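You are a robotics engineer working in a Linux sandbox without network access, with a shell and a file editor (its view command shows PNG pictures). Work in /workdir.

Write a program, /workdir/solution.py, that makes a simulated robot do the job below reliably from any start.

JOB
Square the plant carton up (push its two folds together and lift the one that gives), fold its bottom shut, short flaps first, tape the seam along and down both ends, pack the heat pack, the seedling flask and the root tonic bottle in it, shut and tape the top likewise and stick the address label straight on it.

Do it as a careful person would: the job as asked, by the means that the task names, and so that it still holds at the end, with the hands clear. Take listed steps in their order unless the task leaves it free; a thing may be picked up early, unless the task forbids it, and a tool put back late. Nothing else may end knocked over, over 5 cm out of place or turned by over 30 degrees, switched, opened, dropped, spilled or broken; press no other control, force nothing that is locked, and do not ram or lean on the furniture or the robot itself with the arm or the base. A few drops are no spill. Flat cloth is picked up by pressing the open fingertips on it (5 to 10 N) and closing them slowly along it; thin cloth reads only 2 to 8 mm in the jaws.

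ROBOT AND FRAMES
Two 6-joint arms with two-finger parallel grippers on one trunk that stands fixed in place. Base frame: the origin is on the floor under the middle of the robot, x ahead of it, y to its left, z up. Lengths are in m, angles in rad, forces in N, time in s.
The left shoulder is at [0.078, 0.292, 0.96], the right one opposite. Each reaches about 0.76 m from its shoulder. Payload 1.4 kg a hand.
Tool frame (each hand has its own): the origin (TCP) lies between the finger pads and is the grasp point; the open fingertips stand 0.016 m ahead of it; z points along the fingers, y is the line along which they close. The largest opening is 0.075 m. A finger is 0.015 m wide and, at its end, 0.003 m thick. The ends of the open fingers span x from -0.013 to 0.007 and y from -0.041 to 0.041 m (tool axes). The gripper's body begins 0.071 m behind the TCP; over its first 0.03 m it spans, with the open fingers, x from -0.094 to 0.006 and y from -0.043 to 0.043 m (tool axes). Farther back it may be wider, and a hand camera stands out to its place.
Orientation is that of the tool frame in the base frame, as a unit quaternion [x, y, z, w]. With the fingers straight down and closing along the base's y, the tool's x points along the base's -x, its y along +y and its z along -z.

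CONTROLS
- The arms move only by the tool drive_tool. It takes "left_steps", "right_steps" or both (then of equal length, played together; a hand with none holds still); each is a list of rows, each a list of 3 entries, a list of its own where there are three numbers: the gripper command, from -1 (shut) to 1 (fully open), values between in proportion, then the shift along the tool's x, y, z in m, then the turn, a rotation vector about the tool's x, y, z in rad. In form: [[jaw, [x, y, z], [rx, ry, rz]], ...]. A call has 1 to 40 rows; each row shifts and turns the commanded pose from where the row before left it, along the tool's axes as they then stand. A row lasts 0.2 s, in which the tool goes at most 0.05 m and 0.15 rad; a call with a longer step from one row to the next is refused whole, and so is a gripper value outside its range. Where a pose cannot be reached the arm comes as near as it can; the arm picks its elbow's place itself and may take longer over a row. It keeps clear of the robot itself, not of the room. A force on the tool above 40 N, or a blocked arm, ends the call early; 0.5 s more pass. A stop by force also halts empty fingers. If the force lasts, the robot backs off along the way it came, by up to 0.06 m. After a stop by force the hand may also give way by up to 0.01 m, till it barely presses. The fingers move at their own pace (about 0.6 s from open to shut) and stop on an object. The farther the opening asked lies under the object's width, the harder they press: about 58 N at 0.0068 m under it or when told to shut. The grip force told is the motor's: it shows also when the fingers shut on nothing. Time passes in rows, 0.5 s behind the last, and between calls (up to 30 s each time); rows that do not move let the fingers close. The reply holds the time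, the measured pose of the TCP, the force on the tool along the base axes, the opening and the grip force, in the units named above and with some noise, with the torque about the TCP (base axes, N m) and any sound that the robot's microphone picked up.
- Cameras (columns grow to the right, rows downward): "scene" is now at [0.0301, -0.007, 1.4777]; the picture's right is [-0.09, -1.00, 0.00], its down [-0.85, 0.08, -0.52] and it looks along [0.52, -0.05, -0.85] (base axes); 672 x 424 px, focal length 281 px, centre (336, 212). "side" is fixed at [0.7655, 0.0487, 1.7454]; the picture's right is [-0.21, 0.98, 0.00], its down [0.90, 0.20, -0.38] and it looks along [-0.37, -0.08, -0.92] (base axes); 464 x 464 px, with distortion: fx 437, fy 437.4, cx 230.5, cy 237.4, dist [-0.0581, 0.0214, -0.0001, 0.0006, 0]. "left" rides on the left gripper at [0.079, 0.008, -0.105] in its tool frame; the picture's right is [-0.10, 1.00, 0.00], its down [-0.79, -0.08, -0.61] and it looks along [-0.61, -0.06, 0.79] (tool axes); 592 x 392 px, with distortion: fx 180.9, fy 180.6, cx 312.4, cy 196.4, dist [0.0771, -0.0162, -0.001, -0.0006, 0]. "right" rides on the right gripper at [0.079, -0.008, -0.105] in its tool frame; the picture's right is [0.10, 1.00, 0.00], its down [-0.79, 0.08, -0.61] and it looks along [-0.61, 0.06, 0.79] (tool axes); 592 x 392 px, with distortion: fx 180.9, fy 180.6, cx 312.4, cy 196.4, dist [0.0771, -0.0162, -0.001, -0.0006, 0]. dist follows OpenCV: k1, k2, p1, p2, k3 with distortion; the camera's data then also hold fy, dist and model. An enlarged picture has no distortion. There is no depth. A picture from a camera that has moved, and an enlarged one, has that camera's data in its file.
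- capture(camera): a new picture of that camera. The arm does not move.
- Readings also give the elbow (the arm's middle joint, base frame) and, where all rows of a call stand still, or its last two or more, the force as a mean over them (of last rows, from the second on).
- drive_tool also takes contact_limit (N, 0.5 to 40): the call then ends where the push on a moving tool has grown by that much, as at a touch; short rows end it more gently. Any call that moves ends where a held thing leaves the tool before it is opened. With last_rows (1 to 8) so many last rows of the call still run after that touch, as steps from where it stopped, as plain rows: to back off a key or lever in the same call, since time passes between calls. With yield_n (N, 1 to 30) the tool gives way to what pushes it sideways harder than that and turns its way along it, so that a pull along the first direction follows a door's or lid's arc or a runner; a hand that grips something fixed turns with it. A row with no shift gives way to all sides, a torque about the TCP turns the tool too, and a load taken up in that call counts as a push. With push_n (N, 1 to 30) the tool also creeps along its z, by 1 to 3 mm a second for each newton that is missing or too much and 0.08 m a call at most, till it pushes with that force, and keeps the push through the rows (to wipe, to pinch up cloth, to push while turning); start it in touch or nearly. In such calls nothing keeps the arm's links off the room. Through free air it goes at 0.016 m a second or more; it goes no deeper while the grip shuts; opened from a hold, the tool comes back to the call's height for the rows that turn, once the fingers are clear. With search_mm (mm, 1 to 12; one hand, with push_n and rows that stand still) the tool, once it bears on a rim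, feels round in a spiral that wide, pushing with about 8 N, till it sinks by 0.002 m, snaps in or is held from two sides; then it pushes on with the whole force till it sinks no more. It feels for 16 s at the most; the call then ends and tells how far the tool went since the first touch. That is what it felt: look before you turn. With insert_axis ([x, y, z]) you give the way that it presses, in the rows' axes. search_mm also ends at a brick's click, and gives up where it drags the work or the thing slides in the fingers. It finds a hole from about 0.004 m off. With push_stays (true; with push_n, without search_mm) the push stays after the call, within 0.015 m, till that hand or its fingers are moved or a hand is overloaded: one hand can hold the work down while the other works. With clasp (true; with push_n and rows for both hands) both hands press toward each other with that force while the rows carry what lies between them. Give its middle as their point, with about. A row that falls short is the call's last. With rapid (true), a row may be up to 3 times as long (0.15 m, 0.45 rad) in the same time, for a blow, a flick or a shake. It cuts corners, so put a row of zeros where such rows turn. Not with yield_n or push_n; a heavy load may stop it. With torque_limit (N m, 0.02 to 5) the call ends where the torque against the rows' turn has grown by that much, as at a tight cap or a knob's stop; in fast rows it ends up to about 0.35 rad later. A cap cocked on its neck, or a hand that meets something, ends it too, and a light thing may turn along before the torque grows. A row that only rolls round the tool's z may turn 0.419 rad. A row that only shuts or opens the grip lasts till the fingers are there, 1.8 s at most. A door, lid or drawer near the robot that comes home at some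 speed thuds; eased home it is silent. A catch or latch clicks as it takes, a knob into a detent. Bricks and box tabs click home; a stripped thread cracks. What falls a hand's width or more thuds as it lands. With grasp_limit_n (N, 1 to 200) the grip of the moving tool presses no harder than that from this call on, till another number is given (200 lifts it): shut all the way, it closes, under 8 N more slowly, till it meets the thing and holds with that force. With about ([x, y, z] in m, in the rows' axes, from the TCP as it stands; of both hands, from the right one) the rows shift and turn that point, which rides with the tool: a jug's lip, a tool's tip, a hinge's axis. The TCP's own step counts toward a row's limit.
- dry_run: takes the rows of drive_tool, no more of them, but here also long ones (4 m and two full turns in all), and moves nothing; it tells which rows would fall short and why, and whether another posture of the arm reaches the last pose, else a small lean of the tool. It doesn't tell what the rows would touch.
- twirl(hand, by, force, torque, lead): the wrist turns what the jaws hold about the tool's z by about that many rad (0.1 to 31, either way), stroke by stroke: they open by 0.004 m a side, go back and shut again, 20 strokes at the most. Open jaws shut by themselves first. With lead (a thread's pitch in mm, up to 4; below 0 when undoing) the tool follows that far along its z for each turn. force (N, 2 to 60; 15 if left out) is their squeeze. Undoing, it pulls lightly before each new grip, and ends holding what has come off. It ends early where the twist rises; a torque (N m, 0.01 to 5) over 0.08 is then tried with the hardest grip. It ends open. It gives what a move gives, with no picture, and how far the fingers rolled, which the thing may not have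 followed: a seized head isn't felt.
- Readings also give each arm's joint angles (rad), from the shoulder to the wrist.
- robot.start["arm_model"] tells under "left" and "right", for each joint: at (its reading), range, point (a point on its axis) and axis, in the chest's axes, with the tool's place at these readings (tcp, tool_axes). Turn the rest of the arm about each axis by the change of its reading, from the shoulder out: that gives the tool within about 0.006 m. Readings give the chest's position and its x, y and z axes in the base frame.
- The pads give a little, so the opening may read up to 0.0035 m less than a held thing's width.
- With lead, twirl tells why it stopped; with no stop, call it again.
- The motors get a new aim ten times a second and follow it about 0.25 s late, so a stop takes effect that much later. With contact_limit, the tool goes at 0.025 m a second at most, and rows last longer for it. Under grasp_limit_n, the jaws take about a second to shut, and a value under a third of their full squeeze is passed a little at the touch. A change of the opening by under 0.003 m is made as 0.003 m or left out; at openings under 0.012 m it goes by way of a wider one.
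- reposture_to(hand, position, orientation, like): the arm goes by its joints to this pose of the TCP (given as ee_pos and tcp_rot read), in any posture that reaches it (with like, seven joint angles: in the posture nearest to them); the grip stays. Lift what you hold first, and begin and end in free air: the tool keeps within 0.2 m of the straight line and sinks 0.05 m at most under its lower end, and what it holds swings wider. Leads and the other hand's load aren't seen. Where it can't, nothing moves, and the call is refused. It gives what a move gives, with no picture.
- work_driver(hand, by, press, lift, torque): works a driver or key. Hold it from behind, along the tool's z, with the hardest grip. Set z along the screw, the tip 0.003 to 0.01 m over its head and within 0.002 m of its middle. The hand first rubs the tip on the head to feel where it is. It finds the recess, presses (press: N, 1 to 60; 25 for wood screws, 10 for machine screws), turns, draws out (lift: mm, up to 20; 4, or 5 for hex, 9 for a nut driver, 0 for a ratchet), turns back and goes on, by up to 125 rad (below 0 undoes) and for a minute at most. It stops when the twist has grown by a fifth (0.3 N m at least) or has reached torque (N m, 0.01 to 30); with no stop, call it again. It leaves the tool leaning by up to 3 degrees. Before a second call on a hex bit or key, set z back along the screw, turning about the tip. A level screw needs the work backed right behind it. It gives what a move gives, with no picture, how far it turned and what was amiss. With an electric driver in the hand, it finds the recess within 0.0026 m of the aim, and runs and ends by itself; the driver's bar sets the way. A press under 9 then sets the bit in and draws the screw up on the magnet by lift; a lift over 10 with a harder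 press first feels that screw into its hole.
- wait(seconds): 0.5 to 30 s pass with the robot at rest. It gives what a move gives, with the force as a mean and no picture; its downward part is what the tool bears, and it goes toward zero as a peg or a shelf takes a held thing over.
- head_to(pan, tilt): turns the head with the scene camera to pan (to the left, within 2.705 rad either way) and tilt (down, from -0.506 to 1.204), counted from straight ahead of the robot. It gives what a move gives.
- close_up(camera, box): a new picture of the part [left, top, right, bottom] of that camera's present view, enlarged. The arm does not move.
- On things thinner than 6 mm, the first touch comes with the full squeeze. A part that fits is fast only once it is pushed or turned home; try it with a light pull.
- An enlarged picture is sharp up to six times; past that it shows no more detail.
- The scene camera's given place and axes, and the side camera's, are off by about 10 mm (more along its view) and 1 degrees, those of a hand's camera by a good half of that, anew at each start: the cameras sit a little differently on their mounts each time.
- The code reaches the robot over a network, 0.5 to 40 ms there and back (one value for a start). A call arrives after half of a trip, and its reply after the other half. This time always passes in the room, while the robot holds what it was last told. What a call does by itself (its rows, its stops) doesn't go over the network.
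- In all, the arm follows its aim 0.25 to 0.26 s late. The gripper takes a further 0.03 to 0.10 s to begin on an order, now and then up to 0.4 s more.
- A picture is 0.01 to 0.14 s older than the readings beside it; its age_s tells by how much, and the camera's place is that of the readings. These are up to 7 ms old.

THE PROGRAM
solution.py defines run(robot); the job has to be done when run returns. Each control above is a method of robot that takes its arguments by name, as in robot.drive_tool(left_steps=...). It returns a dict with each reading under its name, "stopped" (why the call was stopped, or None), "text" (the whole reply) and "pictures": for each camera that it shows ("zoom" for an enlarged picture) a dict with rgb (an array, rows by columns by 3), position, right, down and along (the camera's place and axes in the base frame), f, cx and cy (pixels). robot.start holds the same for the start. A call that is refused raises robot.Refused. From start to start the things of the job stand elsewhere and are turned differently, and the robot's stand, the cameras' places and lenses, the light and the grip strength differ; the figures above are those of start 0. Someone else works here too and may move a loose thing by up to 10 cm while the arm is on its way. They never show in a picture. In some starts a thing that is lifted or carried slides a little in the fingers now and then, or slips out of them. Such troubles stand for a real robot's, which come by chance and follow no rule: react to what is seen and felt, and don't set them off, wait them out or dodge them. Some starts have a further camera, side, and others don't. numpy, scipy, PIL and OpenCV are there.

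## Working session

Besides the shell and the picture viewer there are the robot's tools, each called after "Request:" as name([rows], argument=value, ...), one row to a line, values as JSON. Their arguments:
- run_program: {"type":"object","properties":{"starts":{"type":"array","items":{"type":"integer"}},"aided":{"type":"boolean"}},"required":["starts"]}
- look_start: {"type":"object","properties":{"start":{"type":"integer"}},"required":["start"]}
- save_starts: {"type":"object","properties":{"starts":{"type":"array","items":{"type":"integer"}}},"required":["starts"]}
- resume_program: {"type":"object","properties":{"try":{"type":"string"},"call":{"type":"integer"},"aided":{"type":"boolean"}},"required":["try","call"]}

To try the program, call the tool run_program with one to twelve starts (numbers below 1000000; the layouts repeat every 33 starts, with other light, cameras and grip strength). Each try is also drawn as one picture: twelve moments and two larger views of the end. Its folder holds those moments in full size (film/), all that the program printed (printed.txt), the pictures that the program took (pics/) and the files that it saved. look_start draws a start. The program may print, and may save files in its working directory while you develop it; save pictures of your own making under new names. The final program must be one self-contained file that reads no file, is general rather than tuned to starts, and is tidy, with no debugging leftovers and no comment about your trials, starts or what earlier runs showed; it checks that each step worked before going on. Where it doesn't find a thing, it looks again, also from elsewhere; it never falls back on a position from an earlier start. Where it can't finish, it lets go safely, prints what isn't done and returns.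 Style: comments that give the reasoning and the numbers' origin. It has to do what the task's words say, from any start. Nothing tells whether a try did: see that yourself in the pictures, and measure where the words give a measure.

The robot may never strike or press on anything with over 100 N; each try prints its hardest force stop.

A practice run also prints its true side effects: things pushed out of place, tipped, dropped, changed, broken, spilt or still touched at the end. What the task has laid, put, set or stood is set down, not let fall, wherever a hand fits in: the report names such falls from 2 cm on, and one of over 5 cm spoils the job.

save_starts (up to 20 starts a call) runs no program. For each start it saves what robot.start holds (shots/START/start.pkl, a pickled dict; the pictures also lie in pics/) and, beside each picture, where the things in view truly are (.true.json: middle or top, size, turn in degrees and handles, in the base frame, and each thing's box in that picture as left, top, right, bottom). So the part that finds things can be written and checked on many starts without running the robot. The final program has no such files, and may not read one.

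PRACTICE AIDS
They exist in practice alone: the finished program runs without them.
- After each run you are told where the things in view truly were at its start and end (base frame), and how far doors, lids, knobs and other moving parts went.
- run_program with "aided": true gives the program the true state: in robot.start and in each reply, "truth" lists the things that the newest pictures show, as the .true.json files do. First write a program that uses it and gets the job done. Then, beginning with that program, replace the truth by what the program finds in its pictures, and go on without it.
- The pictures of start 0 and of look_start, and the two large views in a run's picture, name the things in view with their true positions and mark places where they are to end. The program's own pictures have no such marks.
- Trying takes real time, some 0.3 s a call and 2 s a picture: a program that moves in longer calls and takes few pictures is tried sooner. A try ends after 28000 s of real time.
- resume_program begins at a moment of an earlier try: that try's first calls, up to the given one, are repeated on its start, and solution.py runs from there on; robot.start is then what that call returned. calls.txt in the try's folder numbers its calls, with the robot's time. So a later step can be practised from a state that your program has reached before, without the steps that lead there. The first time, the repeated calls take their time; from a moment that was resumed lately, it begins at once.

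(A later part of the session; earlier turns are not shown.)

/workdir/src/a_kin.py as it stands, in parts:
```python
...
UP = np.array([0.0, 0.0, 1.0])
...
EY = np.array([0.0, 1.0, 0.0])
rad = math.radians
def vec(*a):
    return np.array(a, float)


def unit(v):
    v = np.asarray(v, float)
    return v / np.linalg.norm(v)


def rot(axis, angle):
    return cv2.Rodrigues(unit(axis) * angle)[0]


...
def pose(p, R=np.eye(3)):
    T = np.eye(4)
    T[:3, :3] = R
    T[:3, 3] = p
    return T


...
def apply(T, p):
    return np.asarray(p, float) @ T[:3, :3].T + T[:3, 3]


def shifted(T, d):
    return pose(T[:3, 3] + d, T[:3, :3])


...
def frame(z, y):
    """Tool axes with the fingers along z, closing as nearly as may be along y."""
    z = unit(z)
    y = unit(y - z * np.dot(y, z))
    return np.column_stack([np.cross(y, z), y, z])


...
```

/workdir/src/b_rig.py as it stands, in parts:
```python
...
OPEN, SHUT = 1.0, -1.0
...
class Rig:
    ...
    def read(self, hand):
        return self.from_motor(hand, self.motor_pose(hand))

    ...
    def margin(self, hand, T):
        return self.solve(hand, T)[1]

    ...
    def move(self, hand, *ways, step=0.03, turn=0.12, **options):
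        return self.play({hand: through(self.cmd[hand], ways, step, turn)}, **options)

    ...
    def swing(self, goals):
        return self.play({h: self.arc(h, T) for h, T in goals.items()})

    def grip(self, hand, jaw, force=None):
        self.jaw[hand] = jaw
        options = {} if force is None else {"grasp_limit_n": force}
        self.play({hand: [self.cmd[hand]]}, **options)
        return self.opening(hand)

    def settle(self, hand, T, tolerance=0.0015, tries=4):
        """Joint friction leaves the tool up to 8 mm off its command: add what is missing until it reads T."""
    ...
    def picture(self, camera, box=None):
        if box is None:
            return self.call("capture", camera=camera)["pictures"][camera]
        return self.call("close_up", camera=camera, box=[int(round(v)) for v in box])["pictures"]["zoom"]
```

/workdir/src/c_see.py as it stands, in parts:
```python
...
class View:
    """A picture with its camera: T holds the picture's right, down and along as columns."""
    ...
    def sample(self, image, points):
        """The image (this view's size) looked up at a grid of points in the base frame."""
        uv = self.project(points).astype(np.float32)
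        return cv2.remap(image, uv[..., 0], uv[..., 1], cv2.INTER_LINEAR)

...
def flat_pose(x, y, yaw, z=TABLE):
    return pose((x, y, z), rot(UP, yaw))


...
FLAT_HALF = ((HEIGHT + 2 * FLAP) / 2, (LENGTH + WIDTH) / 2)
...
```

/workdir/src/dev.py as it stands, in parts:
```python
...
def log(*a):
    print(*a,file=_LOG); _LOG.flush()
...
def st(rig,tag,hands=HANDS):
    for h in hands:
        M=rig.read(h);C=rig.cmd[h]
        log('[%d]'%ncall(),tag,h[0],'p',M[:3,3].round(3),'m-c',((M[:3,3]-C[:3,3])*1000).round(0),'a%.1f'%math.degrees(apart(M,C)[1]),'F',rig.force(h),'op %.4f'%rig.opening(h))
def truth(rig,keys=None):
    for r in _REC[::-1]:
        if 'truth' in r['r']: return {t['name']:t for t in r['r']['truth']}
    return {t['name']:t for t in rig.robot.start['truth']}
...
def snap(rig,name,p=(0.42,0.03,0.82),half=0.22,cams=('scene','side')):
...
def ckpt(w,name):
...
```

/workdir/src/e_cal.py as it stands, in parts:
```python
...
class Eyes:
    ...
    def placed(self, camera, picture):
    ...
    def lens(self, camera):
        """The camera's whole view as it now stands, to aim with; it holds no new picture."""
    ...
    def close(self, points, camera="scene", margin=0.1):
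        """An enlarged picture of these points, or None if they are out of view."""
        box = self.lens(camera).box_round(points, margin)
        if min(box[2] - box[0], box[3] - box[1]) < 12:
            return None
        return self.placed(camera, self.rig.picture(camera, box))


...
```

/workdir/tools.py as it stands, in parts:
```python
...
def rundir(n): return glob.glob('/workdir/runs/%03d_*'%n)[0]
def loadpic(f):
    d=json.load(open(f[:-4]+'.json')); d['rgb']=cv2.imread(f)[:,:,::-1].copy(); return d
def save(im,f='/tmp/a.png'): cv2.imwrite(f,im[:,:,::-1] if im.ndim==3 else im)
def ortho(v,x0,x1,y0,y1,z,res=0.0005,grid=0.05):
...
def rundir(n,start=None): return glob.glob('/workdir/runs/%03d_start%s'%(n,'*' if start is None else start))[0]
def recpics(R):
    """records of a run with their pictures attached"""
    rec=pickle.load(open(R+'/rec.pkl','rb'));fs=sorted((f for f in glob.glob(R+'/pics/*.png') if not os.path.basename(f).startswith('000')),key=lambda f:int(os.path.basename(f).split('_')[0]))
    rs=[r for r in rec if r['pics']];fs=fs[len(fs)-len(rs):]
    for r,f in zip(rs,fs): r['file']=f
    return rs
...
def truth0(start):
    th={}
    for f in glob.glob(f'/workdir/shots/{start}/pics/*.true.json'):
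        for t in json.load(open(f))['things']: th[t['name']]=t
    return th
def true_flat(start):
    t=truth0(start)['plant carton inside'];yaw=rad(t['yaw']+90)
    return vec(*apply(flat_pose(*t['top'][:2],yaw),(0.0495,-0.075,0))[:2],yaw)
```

View /workdir/start0/pics/000_scene.png

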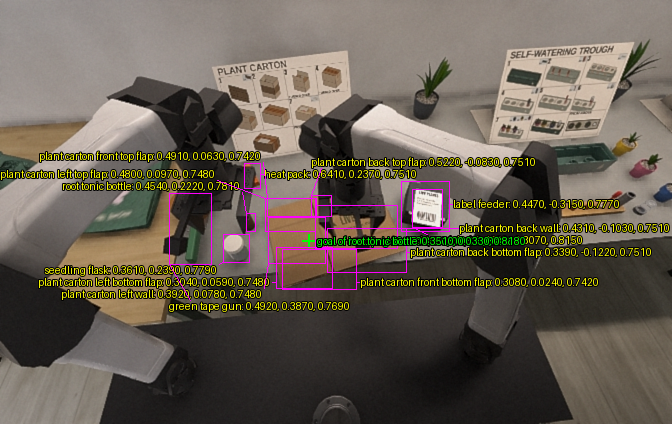

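View /workdir/start0/pics/000_side.png

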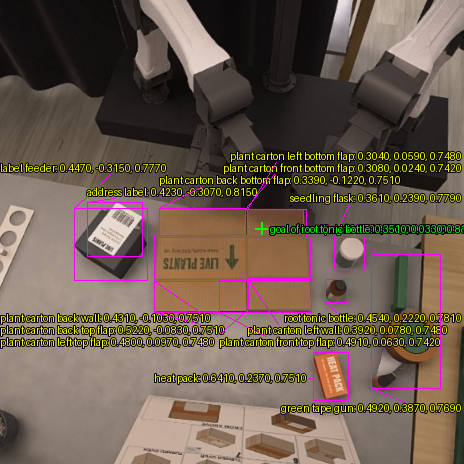

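```bash
cd /workdir && cat exp/e5.py exp/e6.py; ls runs/010_start17 runs/011_start17 runs/010_start17/film; python3 -c "
import json
d=json.load(open('shots/17/pics/000_scene.true.json'))
for t in d['things']: print(t)
print({k:v for k,v in d.items() if k!='things'})"
```

```text
def main(w):
    rig,eyes=w.rig,w.eyes
    C=flat_pose(*w.flat)
    h='right'
    # drag
    T=C@pose((-0.02,-0.03,0.0125+0.016),rot(EY,-0.25)@rot(EX,0.15)@frame(-UP,EY)); log(rig.margin(h,T))
    T=C@pose((-0.02,-0.03,0.0125+0.016),rot(EY,-0.3)@frame(-UP,EY)); log(rig.margin(h,T))
    rig.swing({h:shifted(T,(0,0,0.08))}); rig.move(h,shifted(T,(0,0,0.01))); st(rig,'above',[h])
    for d in (0,0.01,0.02):
        rig.move(h,shifted(T,(0,0,-d)),step=0.01); st(rig,'press %g'%d,[h])
    G=flat_pose(0.43,-0.09,0)
    rig.move(h,G@inv(C)@rig.cmd[h],step=0.01); st(rig,'dragged',[h])
    rig.move(h,shifted(rig.cmd[h],(0,0,0.1))); rig.swing({h:PARK[h]})
    w.flat,_=see_flat(eyes); log(w.flat); C=flat_pose(*w.flat)
    ckpt(w,'drag')
    rig.jaw={'left':SHUT,'right':SHUT}
    def tipT(p,R): return pose(p-R@vec(0,0,0.016),R)
    RL=C[:3,:3]@rot(EX,-0.45)@frame(-UP,EY); RR=C[:3,:3]@rot(EX,0.2)@frame(-UP,EY)
    L=tipT(apply(C,(0,0.198,0.001)),RL); R=tipT(apply(C,(0,-0.198,0.001)),RR)
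    log(rig.margin('left',L),rig.margin('right',R))
    rig.swing({'left':shifted(L,(0,0,0.1)),'right':shifted(R,(0,0,0.1))})
    rig.move_both({'left':shifted(L,(0,0,-0.004)),'right':shifted(R,(0,0,-0.004))},step=0.02); st(rig,'down')
    snap(rig,'down')
    L=tipT(apply(C,(0,0.184,0.001)),RL)
    def arcp(th,pre): return apply(C,(0,-0.035-(0.153)*math.cos(th)+pre,0.001+max(0,0.150*math.sin(th)-0.012*min(1,th/0.5))))
    rig.move_both({'left':L,'right':tipT(arcp(0,0.008),RR)},step=0.005); st(rig,'touch'); snap(rig,'touch'); tr(rig)
    for a,b in ((0,10),(10,30),(30,60),(60,90)):
        rig.play({'right':[tipT(arcp(rad(t),0.008),RR) for t in np.arange(a+2,b+1,2)]}); st(rig,'arc%d'%b); snap(rig,'arc%d'%b); tr(rig)
    ckpt(w,'sq')
    rig.move('right',shifted(rig.cmd['right'],(0,-0.08,0)),step=0.01); snap(rig,'rel'); tr(rig)
    rig.call('wait',seconds=10); snap(rig,'rel2'); tr(rig)
def main(w):
    rig,eyes=w.rig,w.eyes
    h='left';cam=eyes.lens('scene').T[:3,3]
    p=vec(0.40,0.0,0.98);s=unit(p-cam);z=unit(-EY+s*(s@EY));u=np.cross(z,s)
    k=0
    for jaw in (SHUT,OPEN):
      rig.jaw[h]=jaw
      for R in (frame(z,s),frame(z,u),frame(z,-u),frame(z,-s)):
        T=pose(p-R@vec(-0.04,0,-0.08),R)
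        if rig.margin(h,T)<0: continue
        rig.swing({h:T});M=rig.read(h)
        v=eyes.close(apply(M,[(x,y,zz) for x in(-0.1,0.1) for y in (-.1,.1) for zz in(-0.24,0.03)]),margin=0)
        a=np.arange(-0.12,0.12,0.0005);b=np.arange(-0.26,0.04,0.0005)
        side=abs(R[:,1]@s)>0.7
        P=np.stack(np.broadcast_arrays(*((a[:,None],0.0,b[None]) if side else (-0.03,a[:,None],b[None]))),-1)
        im=(255*(v.sample(v.rgb,apply(M,P))/255.)**0.6).astype(np.uint8)
        for i in range(0,len(a),40): im[i,::4]=(0,255,255);cv2.putText(im,'%d'%round(a[i]*1000),(0,i),0,0.35,(255,255,0))
        for i in range(0,len(b),40): im[::4,i]=(0,255,255);cv2.putText(im,'%d'%round(b[i]*1000),(i,10),0,0.35,(255,255,0))
        cv2.imwrite('g%d_%s.png'%(k,'xz' if side else 'yz'),im[:,:,::-1]);k+=1
runs/010_start17:
calls.txt
ck_drag.pkl
ck_sq.pkl
film
film.png
log.txt
pics
printed.txt
rec.pkl
s_069_down.png
s_072_touch.png
s_075_arc10.png
s_078_arc30.png
s_081_arc60.png
s_084_arc90.png
s_087_rel.png
s_090_rel2.png
solution.py

runs/010_start17/film:
00_0s.png
01_13s.png
02_20s.png
03_35s.png
04_47s.png
05_59s.png
06_65s.png
07_77s.png
08_87s.png
09_98s.png
10_106s.png
11_119s.png

runs/011_start17:
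calls.txt
film
film.png
g0_xz.png
g1_yz.png
g2_xz.png
g3_yz.png
log.txt
pics
printed.txt
rec.pkl
solution.py
{'name': 'plant carton', 'centre': [0.467, 0.049, 0.742], 'size': [0.22, 0.111, 0.004], 'yaw': -86.0, 'tilt': 0, 'foot_top_z': [0.74, 0.743]}
{'name': 'heat pack', 'centre': [0.593, 0.217, 0.751], 'size': [0.09, 0.05, 0.022], 'yaw': 60.0, 'tilt': 0, 'foot_top_z': [0.74, 0.762], 'box': [207, 156, 246, 183]}
{'name': 'plant carton inside', 'top': [0.418, 0.046, 0.818], 'size': [0.208, 0.138], 'yaw': -86.0}
{'name': 'seedling flask', 'centre': [0.442, 0.234, 0.779], 'size': [0.053, 0.053, 0.079], 'yaw': 173.0, 'tilt': 0, 'foot_top_z': [0.74, 0.819], 'box': [199, 195, 230, 227]}
{'name': 'root tonic bottle', 'centre': [0.711, 0.214, 0.781], 'size': [0.038, 0.038, 0.082], 'yaw': 143.0, 'tilt': 0, 'foot_top_z': [0.74, 0.822], 'box': [216, 118, 235, 144]}
{'name': 'address label', 'centre': [0.585, -0.263, 0.815], 'size': [0.076, 0.114, 0.0], 'yaw': -128.0, 'tilt': 0, 'foot_top_z': [0.814, 0.816], 'box': [375, 142, 403, 156]}
{'name': 'plant carton back bottom flap', 'centre': [0.383, -0.106, 0.751], 'handles': [[0.356, -0.143, 0.751]], 'moves': 'turns', 'axis': [0.06, -1.0, 0.0], 'pivot': [0.421, -0.104, 0.751], 'now': 0.0, 'shut_open': [90.0, 0.0], 'box': [311, 199, 396, 240]}
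{'name': 'plant carton front bottom flap', 'centre': [0.374, 0.044, 0.742], 'handles': [[0.342, 0.077, 0.742]], 'moves': 'turns', 'axis': [-0.06, 1.0, 0.0], 'pivot': [0.412, 0.046, 0.742], 'now': 0.0, 'shut_open': [90.0, 0.0], 'box': [255, 221, 339, 254]}
{'name': 'plant carton left bottom flap', 'centre': [0.375, 0.079, 0.748], 'handles': [[0.347, 0.053, 0.749]], 'moves': 'turns', 'axis': [0.06, -1.0, 0.03], 'pivot': [0.414, 0.081, 0.748], 'now': 0.0, 'shut_open': [90.0, 0.0], 'box': [252, 214, 312, 252]}
{'name': 'plant carton back wall', 'centre': [0.477, -0.1, 0.751], 'moves': 'turns', 'axis': [-1.0, -0.06, 0.0], 'pivot': [0.484, -0.21, 0.749], 'now': 178.0, 'shut_open': [90.0, 0.0], 'box': [309, 165, 388, 213]}
{'name': 'plant carton left wall', 'centre': [0.465, 0.085, 0.748], 'moves': 'turns', 'axis': [-1.0, -0.06, 0.0], 'pivot': [0.47, 0.01, 0.749], 'now': 2.0, 'shut_open': [90.0, 0.0], 'box': [247, 182, 299, 225]}
{'name': 'plant carton back top flap', 'centre': [0.57, -0.094, 0.751], 'handles': [[0.6, -0.092, 0.751]], 'moves': 'turns', 'axis': [-0.06, 1.0, 0.0], 'pivot': [0.532, -0.097, 0.751], 'now': 0.0, 'shut_open': [90.0, 0.0], 'box': [354, 145, 375, 166]}
{'name': 'plant carton front top flap', 'centre': [0.561, 0.055, 0.742], 'handles': [[0.591, 0.057, 0.742]], 'moves': 'turns', 'axis': [0.06, -1.0, 0.0], 'pivot': [0.523, 0.053, 0.742], 'now': 0.0, 'shut_open': [90.0, 0.0]}
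{'name': 'plant carton left top flap', 'centre': [0.555, 0.09, 0.748], 'handles': [[0.585, 0.092, 0.748]], 'moves': 'turns', 'axis': [-0.06, 1.0, -0.03], 'pivot': [0.517, 0.088, 0.748], 'now': 0.0, 'shut_open': [90.0, 0.0], 'box': [246, 160, 295, 191]}
{'name': 'green tape gun', 'centre': [0.517, 0.37, 0.769], 'size': [0.307, 0.125, 0.058], 'yaw': 1.0, 'tilt': 0, 'foot_top_z': [0.74, 0.798], 'handles': [[0.424, 0.351, 0.769]], 'box': [136, 142, 195, 251]}
{'time_s': 0.0}
```

```bash
cd /workdir && ls runs/003_start0 runs/003_start0/pics runs/004_start0/pics | head -80; cat exp/e1.py
```

```text
runs/003_start0:
a_zoom.png
calls.txt
film
film.png
pics
printed.txt
solution.py

runs/003_start0/pics:
000_left.json
000_left.png
000_right.json
000_right.png
000_scene.json
000_scene.png
000_side.json
000_side.png
001_zoom.json
001_zoom.png

runs/004_start0/pics:
000_left.json
000_left.png
000_right.json
000_right.png
000_scene.json
000_scene.png
000_side.json
000_side.png
001_zoom.json
001_zoom.png
003_scene.json
003_scene.png
004_zoom.json
004_zoom.png
005_zoom.json
005_zoom.png
006_zoom.json
006_zoom.png
007_zoom.json
007_zoom.png
008_zoom.json
008_zoom.png
009_zoom.json
009_zoom.png
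010_zoom.json
010_zoom.png
011_zoom.json
011_zoom.png
012_zoom.json
012_zoom.png
013_zoom.json
013_zoom.png
014_zoom.json
014_zoom.png
import pickle
np.set_printoptions(precision=4,suppress=True,linewidth=150)
def meas(r,h): return pose(r[h+'_ee_pos'],Rotation.from_quat(r[h+'_tcp_rot']).as_matrix())
def rows(A,B,jaw,ds=0.03,da=0.1):
    d,a=apart(A,B); n=max(1,math.ceil(max(d/ds,a/da)))
    out=[];P=A
    for i in range(1,n+1):
        Q=blend(A,B,i/n);D=inv(P)@Q;P=Q
        out.append([jaw,D[:3,3].tolist(),rotvec(D[:3,:3]).tolist()])
    return out
def run(robot):
    r=robot.start; h='right'
    C=meas(r,h)
    def show(tag):
        M=meas(r,h)
        print(tag,'t',r['time'],'meas-cmd mm',(M[:3,3]-C[:3,3])*1000,'deg',np.degrees(rotvec(M[:3,:3]@C[:3,:3].T)).round(1),'F',r[h+'_contact_force'],r['stopped'])
    for i in range(3):
        r=robot.drive_tool(right_steps=[[1,[0,0,0],[0,0,0]]]*2);show('zero')
    D=frame(-UP,EY)
    for p in [(0.35,-0.2,0.95),(0.45,-0.2,0.9),(0.35,-0.2,0.95),(0.35,-0.2,0.90),(0.35,-0.2,0.95),(0.35,-0.1,0.95),(0.35,-0.2,0.95)]:
        B=pose(p,D); r=robot.drive_tool(right_steps=rows(C,B,1)); C=B; show(str(p))
        r=robot.wait(seconds=1); show('   wait')
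    for i in range(3):
        r=robot.drive_tool(right_steps=[[1,[0,0,0],[0,0,0]]]*2);show('zero')
    for i in range(10):
        B=shifted(C,(0,0,-0.002));r=robot.drive_tool(right_steps=rows(C,B,1)); C=B; show('down2')
    for i in range(10):
        B=shifted(C,(0,0,0.002));r=robot.drive_tool(right_steps=rows(C,B,1)); C=B; show('up2')
    for i in range(8):
        B=shifted(C,(0,0.002,0));r=robot.drive_tool(right_steps=rows(C,B,1)); C=B; show('left2')
    r=robot.dry_run(right_steps=[[1,[0,0,-0.3],[0,0,0]]]); print(r['text'])
    r=robot.reposture_to(hand='left',position=[0.3,0.45,0.98],orientation=[0,1,0,0]);print(r['text'])
```

```bash
cd /workdir && ./mont 4 420 runs/004_start0/pics/0{04,05,06,07,08,09,10,11,12,13,14}_zoom.png
```

```text
(no output)
```

View /tmp/a.png

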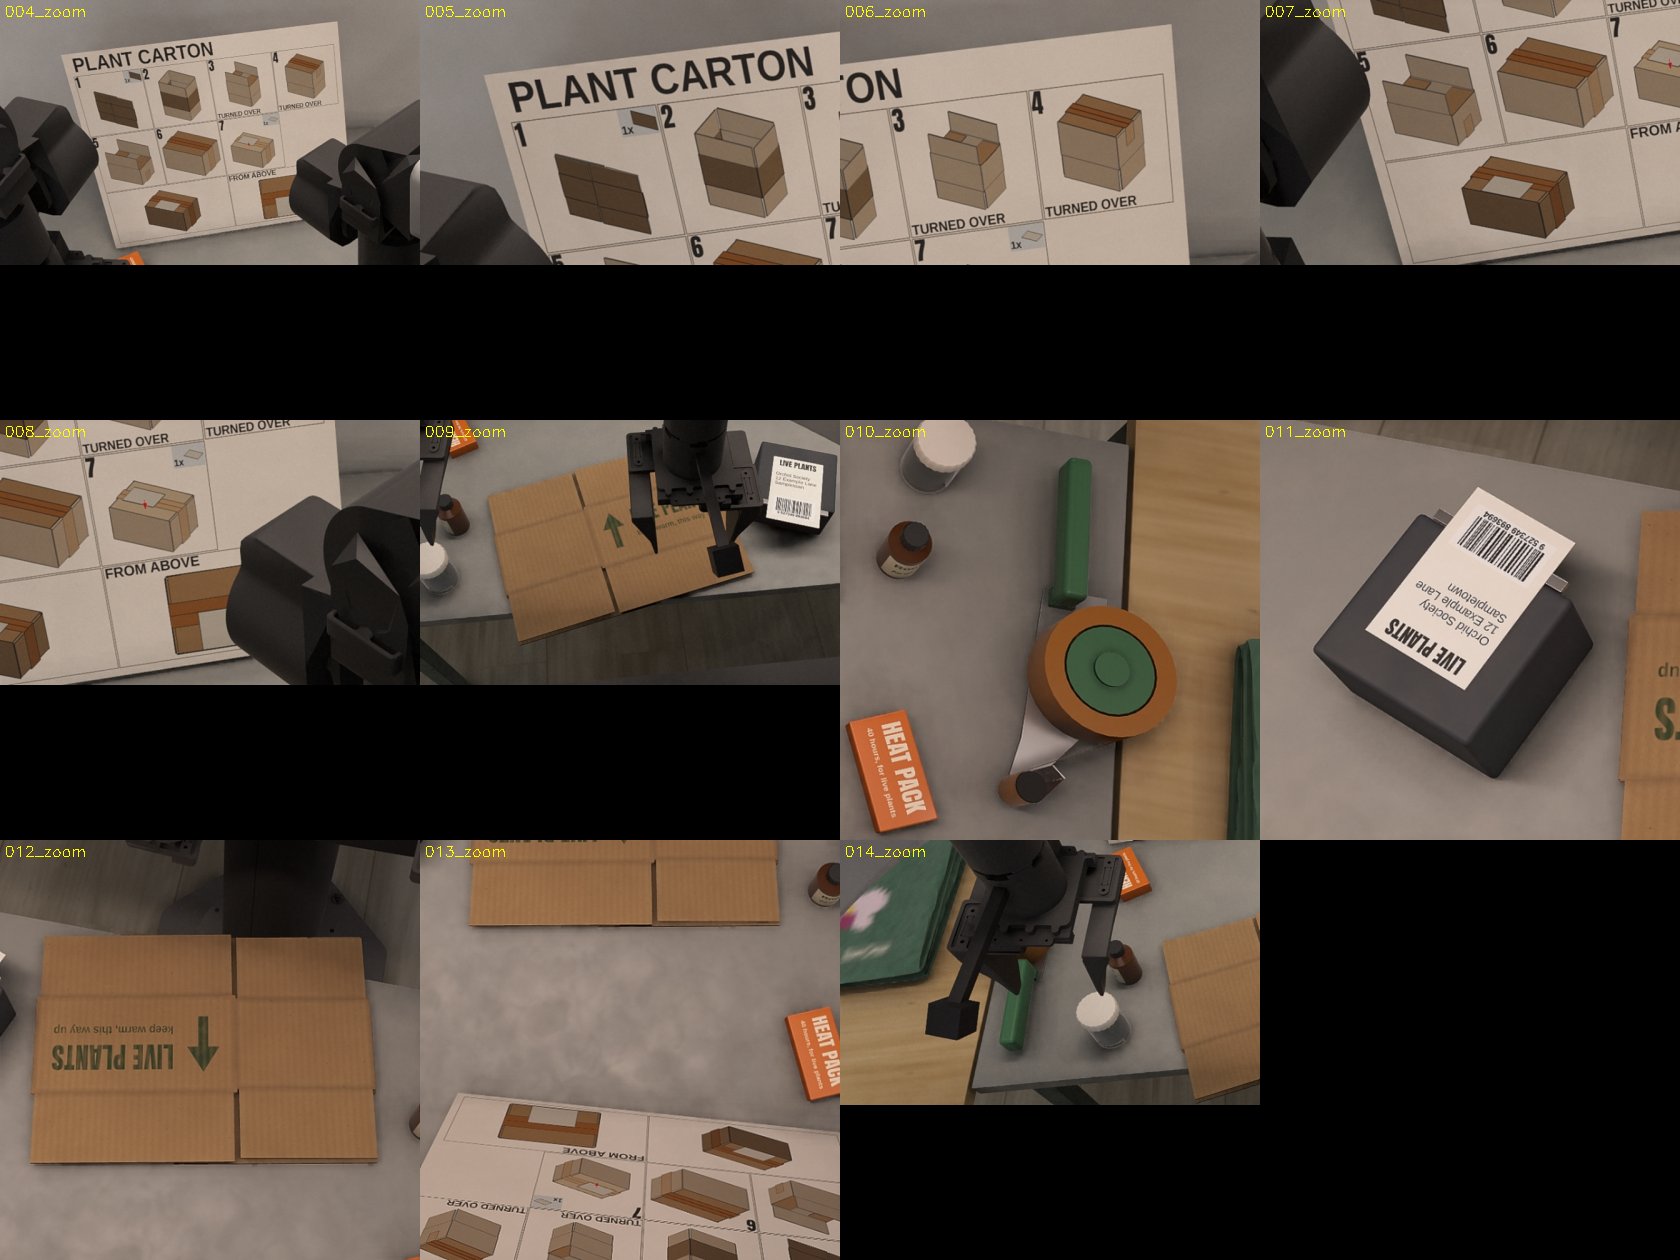

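```bash
cd /workdir && cat > exp/e7.py <<'E'
def main(w):
    rig,eyes=w.rig,w.eyes
    h='left';cam=eyes.lens('scene').T[:3,3]
    G=pose((0.424+0.02,0.351,0.769),rot(UP,rad(1))@frame(-UP,EY))
    rig.swing({h:shifted(G,(0,0,0.12))})
    rig.settle(h,shifted(G,(0,0,0.08)))
    cv2.imwrite('h0.png',rig.picture('left')['rgb'][:,:,::-1])
    rig.move(h,G,step=0.02); rig.settle(h,G); st(rig,'at',[h])
    cv2.imwrite('h1.png',rig.picture('left')['rgb'][:,:,::-1])
    rig.grip(h,SHUT); st(rig,'grip',[h]); log(truth(rig).get('green tape gun'))
    rig.move(h,shifted(G,(0,0,0.15)),step=0.02); st(rig,'lift',[h])
    snap(rig,'lift',(0.5,0.35,0.9)); log(truth(rig).get('green tape gun'))
    ckpt(w,'gun')
    p=vec(0.42,0.05,1.0);s=unit(p-cam)
    k=0
    for name,R in (('top',frame(s,EY)),('a',frame(-EY,s)),('b',frame(-EY,-s)),('c',frame(unit(np.cross(s,EY))*-1,EY)),('d',frame(unit(np.cross(s,EY)),EY))):
        T=pose(p-R@vec(-0.15,0,0),R)
        log(name,rig.margin(h,T),T[:3,3])
        if rig.margin(h,T)<0: continue
        rig.swing({h:T});M=rig.read(h); st(rig,name,[h])
        v=eyes.close(apply(M,[(x,y,zz) for x in(-0.26,0.05) for y in (-.08,.08) for zz in(-0.03,0.03)]),margin=0)
        cv2.imwrite('g_%s.png'%name,v.rgb[:,:,::-1])
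        v=eyes.close(apply(M,[(x,y,zz) for x in(-0.25,-0.13) for y in (-.04,.06) for zz in(-0.03,0.03)]),margin=0)
        cv2.imwrite('g_%s2.png'%name,v.rgb[:,:,::-1])
        log(truth(rig).get('green tape gun'))
E
./mk exp/e7.py 9 cal
```

```text
resume try runs/009_start17 call 54
```

Request:
resume_program(try="runs/009_start17", call=54, aided=true)

```text
start 17: the program ran to its end; ended at 86 s after 17 calls; force stops 0; side effects: mo gun is still touched; picture: runs/012_start17/film.png
truly, at the start (base frame, m): plant carton middle [0.467, 0.049, 0.742], turned -86.0 degrees; heat pack middle [0.593, 0.217, 0.751], turned 60.0 degrees; plant carton inside top [0.418, 0.046, 0.818], turned -86.0 degrees; seedling flask middle [0.442, 0.234, 0.779], turned 173.0 degrees; root tonic bottle middle [0.711, 0.214, 0.781], turned 143.0 degrees; address label middle [0.585, -0.263, 0.815], turned -128.0 degrees; plant carton back bottom flap middle [0.383, -0.106, 0.751], turned to 0.0 degrees (shut 90.0, open 0.0); plant carton front bottom flap middle [0.374, 0.044, 0.742], turned to 0.0 degrees (shut 90.0, open 0.0); plant carton left bottom flap middle [0.375, 0.079, 0.748], turned to 0.0 degrees (shut 90.0, open 0.0); plant carton back wall middle [0.477, -0.1, 0.751], turned to 178.0 degrees (shut 90.0, open 0.0); plant carton left wall middle [0.465, 0.085, 0.748], turned to 2.0 degrees (shut 90.0, open 0.0); plant carton back top flap middle [0.57, -0.094, 0.751], turned to 0.0 degrees (shut 90.0, open 0.0); plant carton front top flap middle [0.561, 0.055, 0.742], turned to 0.0 degrees (shut 90.0, open 0.0); plant carton left top flap middle [0.555, 0.09, 0.748], turned to 0.0 degrees (shut 90.0, open 0.0); green tape gun middle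 [0.517, 0.37, 0.769], turned 1.0 degrees
truly, at the end (base frame, m): plant carton middle [0.467, 0.049, 0.742], turned -86.0 degrees; heat pack middle [0.593, 0.217, 0.751], turned 60.0 degrees; plant carton inside top [0.418, 0.046, 0.818], turned -86.0 degrees; seedling flask middle [0.442, 0.234, 0.779], turned 173.0 degrees; root tonic bottle middle [0.711, 0.214, 0.781], turned 143.0 degrees; address label middle [0.585, -0.263, 0.815], turned -128.0 degrees; green tape gun middle [0.345, 0.065, 0.929], turned -2.0 degrees; plant carton left bottom flap middle [0.375, 0.079, 0.748], turned to 0.0 degrees (shut 90.0, open 0.0); plant carton front bottom flap middle [0.374, 0.044, 0.742], turned to 0.0 degrees (shut 90.0, open 0.0); plant carton back bottom flap middle [0.383, -0.106, 0.751], turned to 0.0 degrees (shut 90.0, open 0.0); plant carton left wall middle [0.465, 0.085, 0.748], turned to 2.0 degrees (shut 90.0, open 0.0); plant carton back wall middle [0.477, -0.1, 0.751], turned to 178.0 degrees (shut 90.0, open 0.0); plant carton left top flap middle [0.555, 0.09, 0.748], turned to 0.0 degrees (shut 90.0, open 0.0); plant carton front top flap middle [0.561, 0.055, 0.742], turned to 0.0 degrees (shut 90.0, open 0.0); plant carton back top flap middle [0.57, -0.094, 0.751], turned to 0.0 degrees (shut 90.0, open 0.0); pot deck middle [0.518, -0.595, 0.754], turned -2.0 degrees
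truly, parts that move: plant carton back bottom flap turns from 90 (shut) to 0 (open) degrees: 0 at the start, 0 to 0 on the way, 0 at the end; plant carton front bottom flap turns from 90 (shut) to 0 (open) degrees: 0 at the start, 0 to 0 on the way, 0 at the end; plant carton left bottom flap turns from 90 (shut) to 0 (open) degrees: 0 at the start, 0 to 0 on the way, 0 at the end; plant carton back wall turns from 90 (shut) to 0 (open) degrees: 178 at the start, 178 to 178 on the way, 178 at the end; plant carton left wall turns from 90 (shut) to 0 (open) degrees: 2 at the start, 2 to 2 on the way, 2 at the end; plant carton back top flap turns from 90 (shut) to 0 (open) degrees: 0 at the start, 0 to 0 on the way, 0 at the end; plant carton front top flap turns from 90 (shut) to 0 (open) degrees: 0 at the start, 0 to 0 on the way, 0 at the end; plant carton left top flap turns from 90 (shut) to 0 (open) degrees: 0 at the start, 0 to 0 on the way, 0 at the end
```

```bash
cd /workdir && cat runs/012_start17/log.txt; ./mont 3 600 runs/012_start17/h*.png runs/012_start17/g_*.png
```

```text
[62] at l p [0.445 0.351 0.77 ] m-c [5. 1. 6.] a0.8 F [ 0.4 -0.5  2.7] op 0.0751
[64] grip l p [0.444 0.352 0.768] m-c [4. 2. 5.] a0.7 F [-1.4  0.5  1.6] op 0.0218
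{'name': 'green tape gun', 'centre': [0.517, 0.368, 0.769], 'size': [0.307, 0.125, 0.058], 'yaw': 2.0, 'tilt': 0, 'foot_top_z': [0.74, 0.798], 'handles': [[0.425, 0.347, 0.769]]}
[65] lift l p [0.435 0.349 0.898] m-c [ -9.  -2. -21.] a4.6 F [-0.9  0.8 -5.9] op 0.0218
{'name': 'green tape gun', 'centre': [0.506, 0.366, 0.891], 'size': [0.307, 0.125, 0.058], 'yaw': 2.0, 'tilt': 4, 'foot_top_z': [0.85, 0.932], 'handles': [[0.414, 0.346, 0.898]]}
CKPT gun 68
top 0.8898501180916211 [0.305  0.05   0.9036]
[69] top l p [0.29  0.053 0.884] m-c [-15.   3. -20.] a5.8 F [ 2.7 -4.4 -3.4] op 0.0218
{'name': 'green tape gun', 'centre': [0.345, 0.065, 0.929], 'size': [0.307, 0.125, 0.058], 'yaw': -2.0, 'tilt': 35, 'foot_top_z': [0.811, 1.046], 'handles': [[0.269, 0.051, 0.874]]}
a -0.03884003294481597 [0.305  0.05   0.9036]
b -0.1720013937361794 [0.535  0.05   1.0964]
c -1.125761303223887 [0.3236 0.05   1.115 ]
d -0.8108585215808946 [0.5164 0.05   0.885 ]
```

View /tmp/a.png

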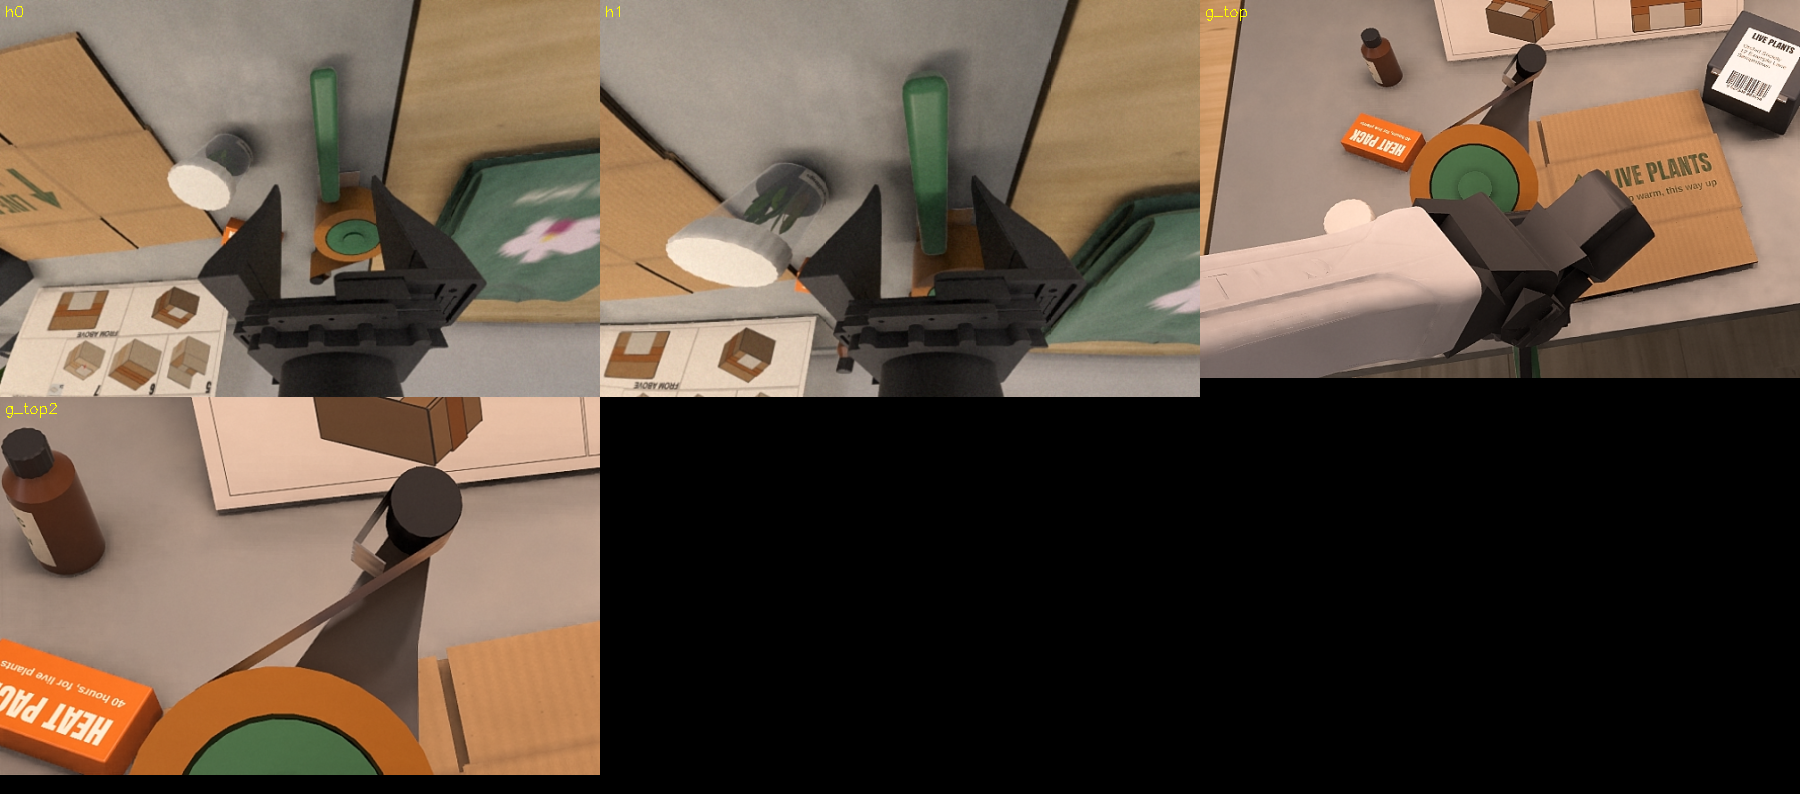

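```bash
cd /workdir && cat >> tools.py <<'E'

class _W: pass
def loadck(n,name,start=None):
    R=rundir(n,start);N0,d,reply=pickle.load(open(R+'/ck_%s.pkl'%name,'rb'));w=_W();later=[]
    def back(o):
        if isinstance(o,tuple) and len(o)==3 and isinstance(o[0],str) and o[0]=='@':
            c=globals()[o[1]];x=c.__new__(c);x.__dict__.update({k:back(v) for k,v in o[2].items()});later.append(x);return x
        if isinstance(o,dict): return {k:back(v) for k,v in o.items()}
        if isinstance(o,list): return [back(v) for v in o]
        return o
    w.__dict__.update(back(d))
    for x in later:
        if isinstance(x.__dict__.get('rig'),str): x.rig=w.rig
        if isinstance(x.__dict__.get('eyes'),str): x.eyes=w.eyes
    w.rig.reply=reply
    return w
def recview(w,r):
    """calibrated View of a recorded picture"""
    w.rig.reply=r['last'];return w.eyes.placed(r['args']['camera'],loadpic(r['file']))
def planeview(v,M,a0,a1,b0,b1,z,res=0.00025,grid=0.01,lab=2):
    a=np.arange(a0,a1,res);b=np.arange(b0,b1,res)
    P=np.stack(np.broadcast_arrays(a[None,:],b[:,None],z),-1)
    im=v.sample(v.rgb,apply(M,P));k=int(round(grid/res))
    for i in range(0,len(a),k):
        im[::4,i]=(0,255,255)
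        if i%(k*lab)==0: cv2.putText(im,'%d'%round(a[i]*1000),(i,10),0,0.35,(255,255,0))
    for i in range(0,len(b),k):
        im[i,::4]=(0,255,255)
        if i%(k*lab)==0: cv2.putText(im,'%d'%round(b[i]*1000),(0,i),0,0.35,(255,255,0))
    return im
E
python3 - <<'E'
exec(open('/workdir/tools.py').read())
w=loadck(12,'gun');rs=recpics(rundir(12))
for r in rs: print(r['n'],r['args'],r['file'])
r=rs[-1];v=recview(w,r);M=w.rig.read('left')
a=planeview(v,M,-0.23,-0.11,-0.04,0.06,-0.026,res=0.0002)
b=planeview(v,M,-0.23,-0.11,-0.04,0.06,0.026,res=0.0002)
v=recview(w,rs[-2])
c=planeview(v,M,-0.23,0.13,-0.05,0.11,-0.026,res=0.0003,grid=0.012)
save(np.vstack([np.hstack([a,b])[:,:1200],c[:,:1200]]))
E
```

```text
60 {'camera': 'left'} /workdir/runs/012_start17/pics/073_left.png
63 {'camera': 'left'} /workdir/runs/012_start17/pics/077_left.png
66 {'camera': 'scene', 'box': [0, 74, 302, 270]} /workdir/runs/012_start17/pics/080_zoom.png
67 {'camera': 'side'} /workdir/runs/012_start17/pics/081_side.png
68 {'camera': 'side', 'box': [0, 196, 205, 464]} /workdir/runs/012_start17/pics/082_zoom.png
70 {'camera': 'scene', 'box': [228, 105, 330, 276]} /workdir/runs/012_start17/pics/085_zoom.png
71 {'camera': 'scene', 'box': [240, 112, 301, 181]} /workdir/runs/012_start17/pics/086_zoom.png
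```

View /tmp/a.png

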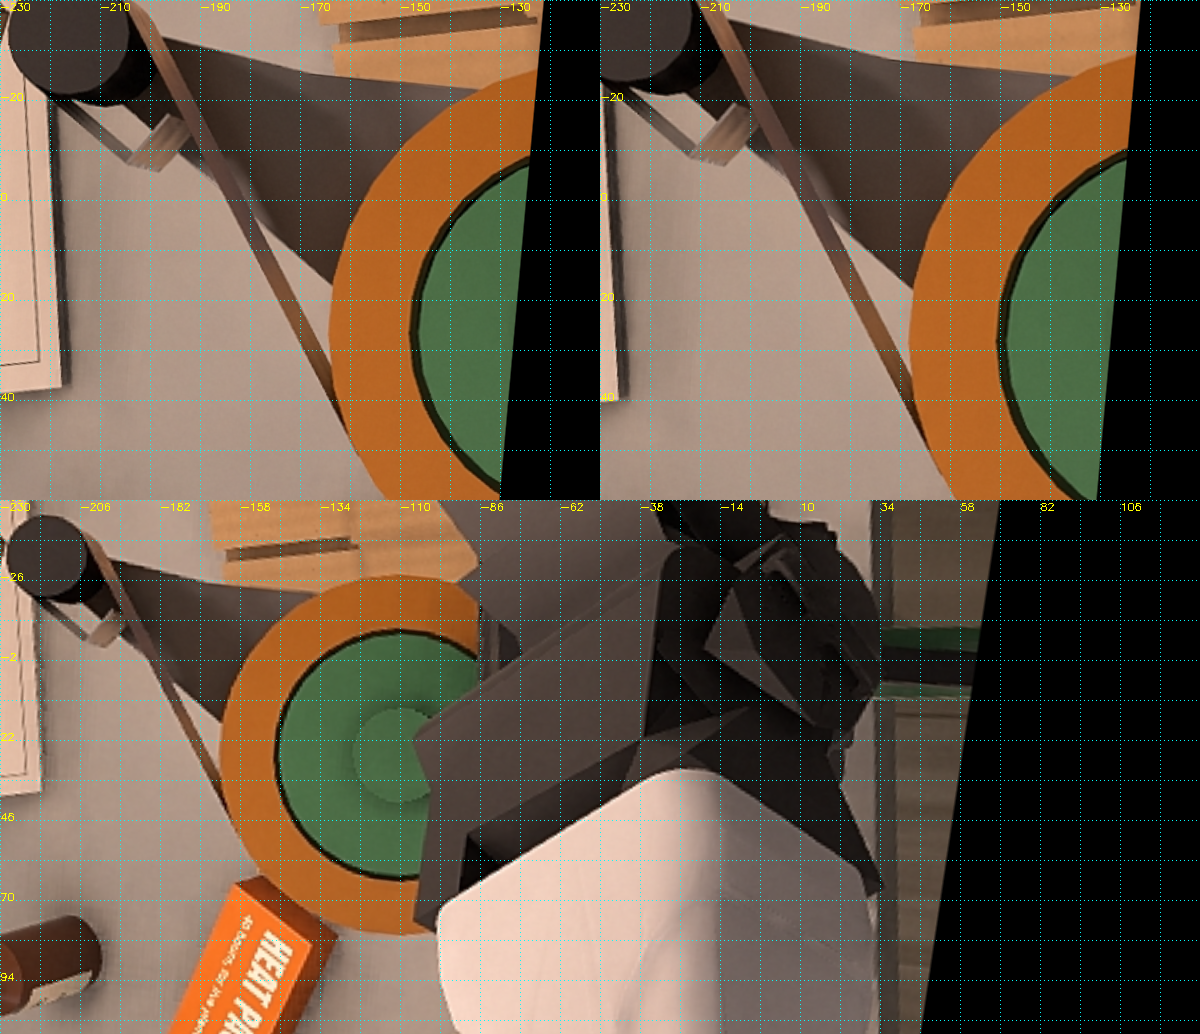

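```bash
cd /workdir
python3 - <<'E'
exec(open('/workdir/tools.py').read())
ims=[]
for s in range(33):
    d=f'/workdir/shots/{s}/pics/'
    f=d+'000_side.png'
    v=View(loadpic(f if os.path.exists(f) else d+'000_scene.png'))
    res=0.0035
    im=ortho(v,0.2,0.9,-0.5,0.6,0.745,res,grid=0)
    im=(im*0.8).astype(np.uint8)
    def px(p): return (int((0.6-p[1])/res),int((0.9-p[0])/res))
    def rect(x,y,yaw,a,b,c): cv2.polylines(im,[np.array([px(p) for p in apply(flat_pose(x,y,yaw),[(a,b,0),(a,-b,0),(-a,-b,0),(-a,b,0)])])],True,c,1)
    t=truth0(s)
    try: rect(*true_flat(s),*FLAT_HALF,(255,255,0))
    except Exception as e: print(s,e)
    for k,c in (('heat pack',(255,0,0)),('seedling flask',(255,255,255)),('root tonic bottle',(255,0,255)),('label feeder',(0,255,255)),('address label',(0,0,255)),('green tape gun',(0,255,0))):
        if k in t: rect(*t[k]['centre'][:2],rad(t[k]['yaw']),t[k]['size'][0]/2,t[k]['size'][1]/2,c)
    cv2.drawMarker(im,px((0.45,0)),(0,255,0),0,10)
    cv2.putText(im,str(s),(3,15),0,0.5,(0,255,255),2);ims.append(im)
ims+=[ims[0]*0]*3
save(np.vstack([np.hstack(ims[i:i+6]) for i in range(0,36,6)]))
E
```

```text
(no output)
```

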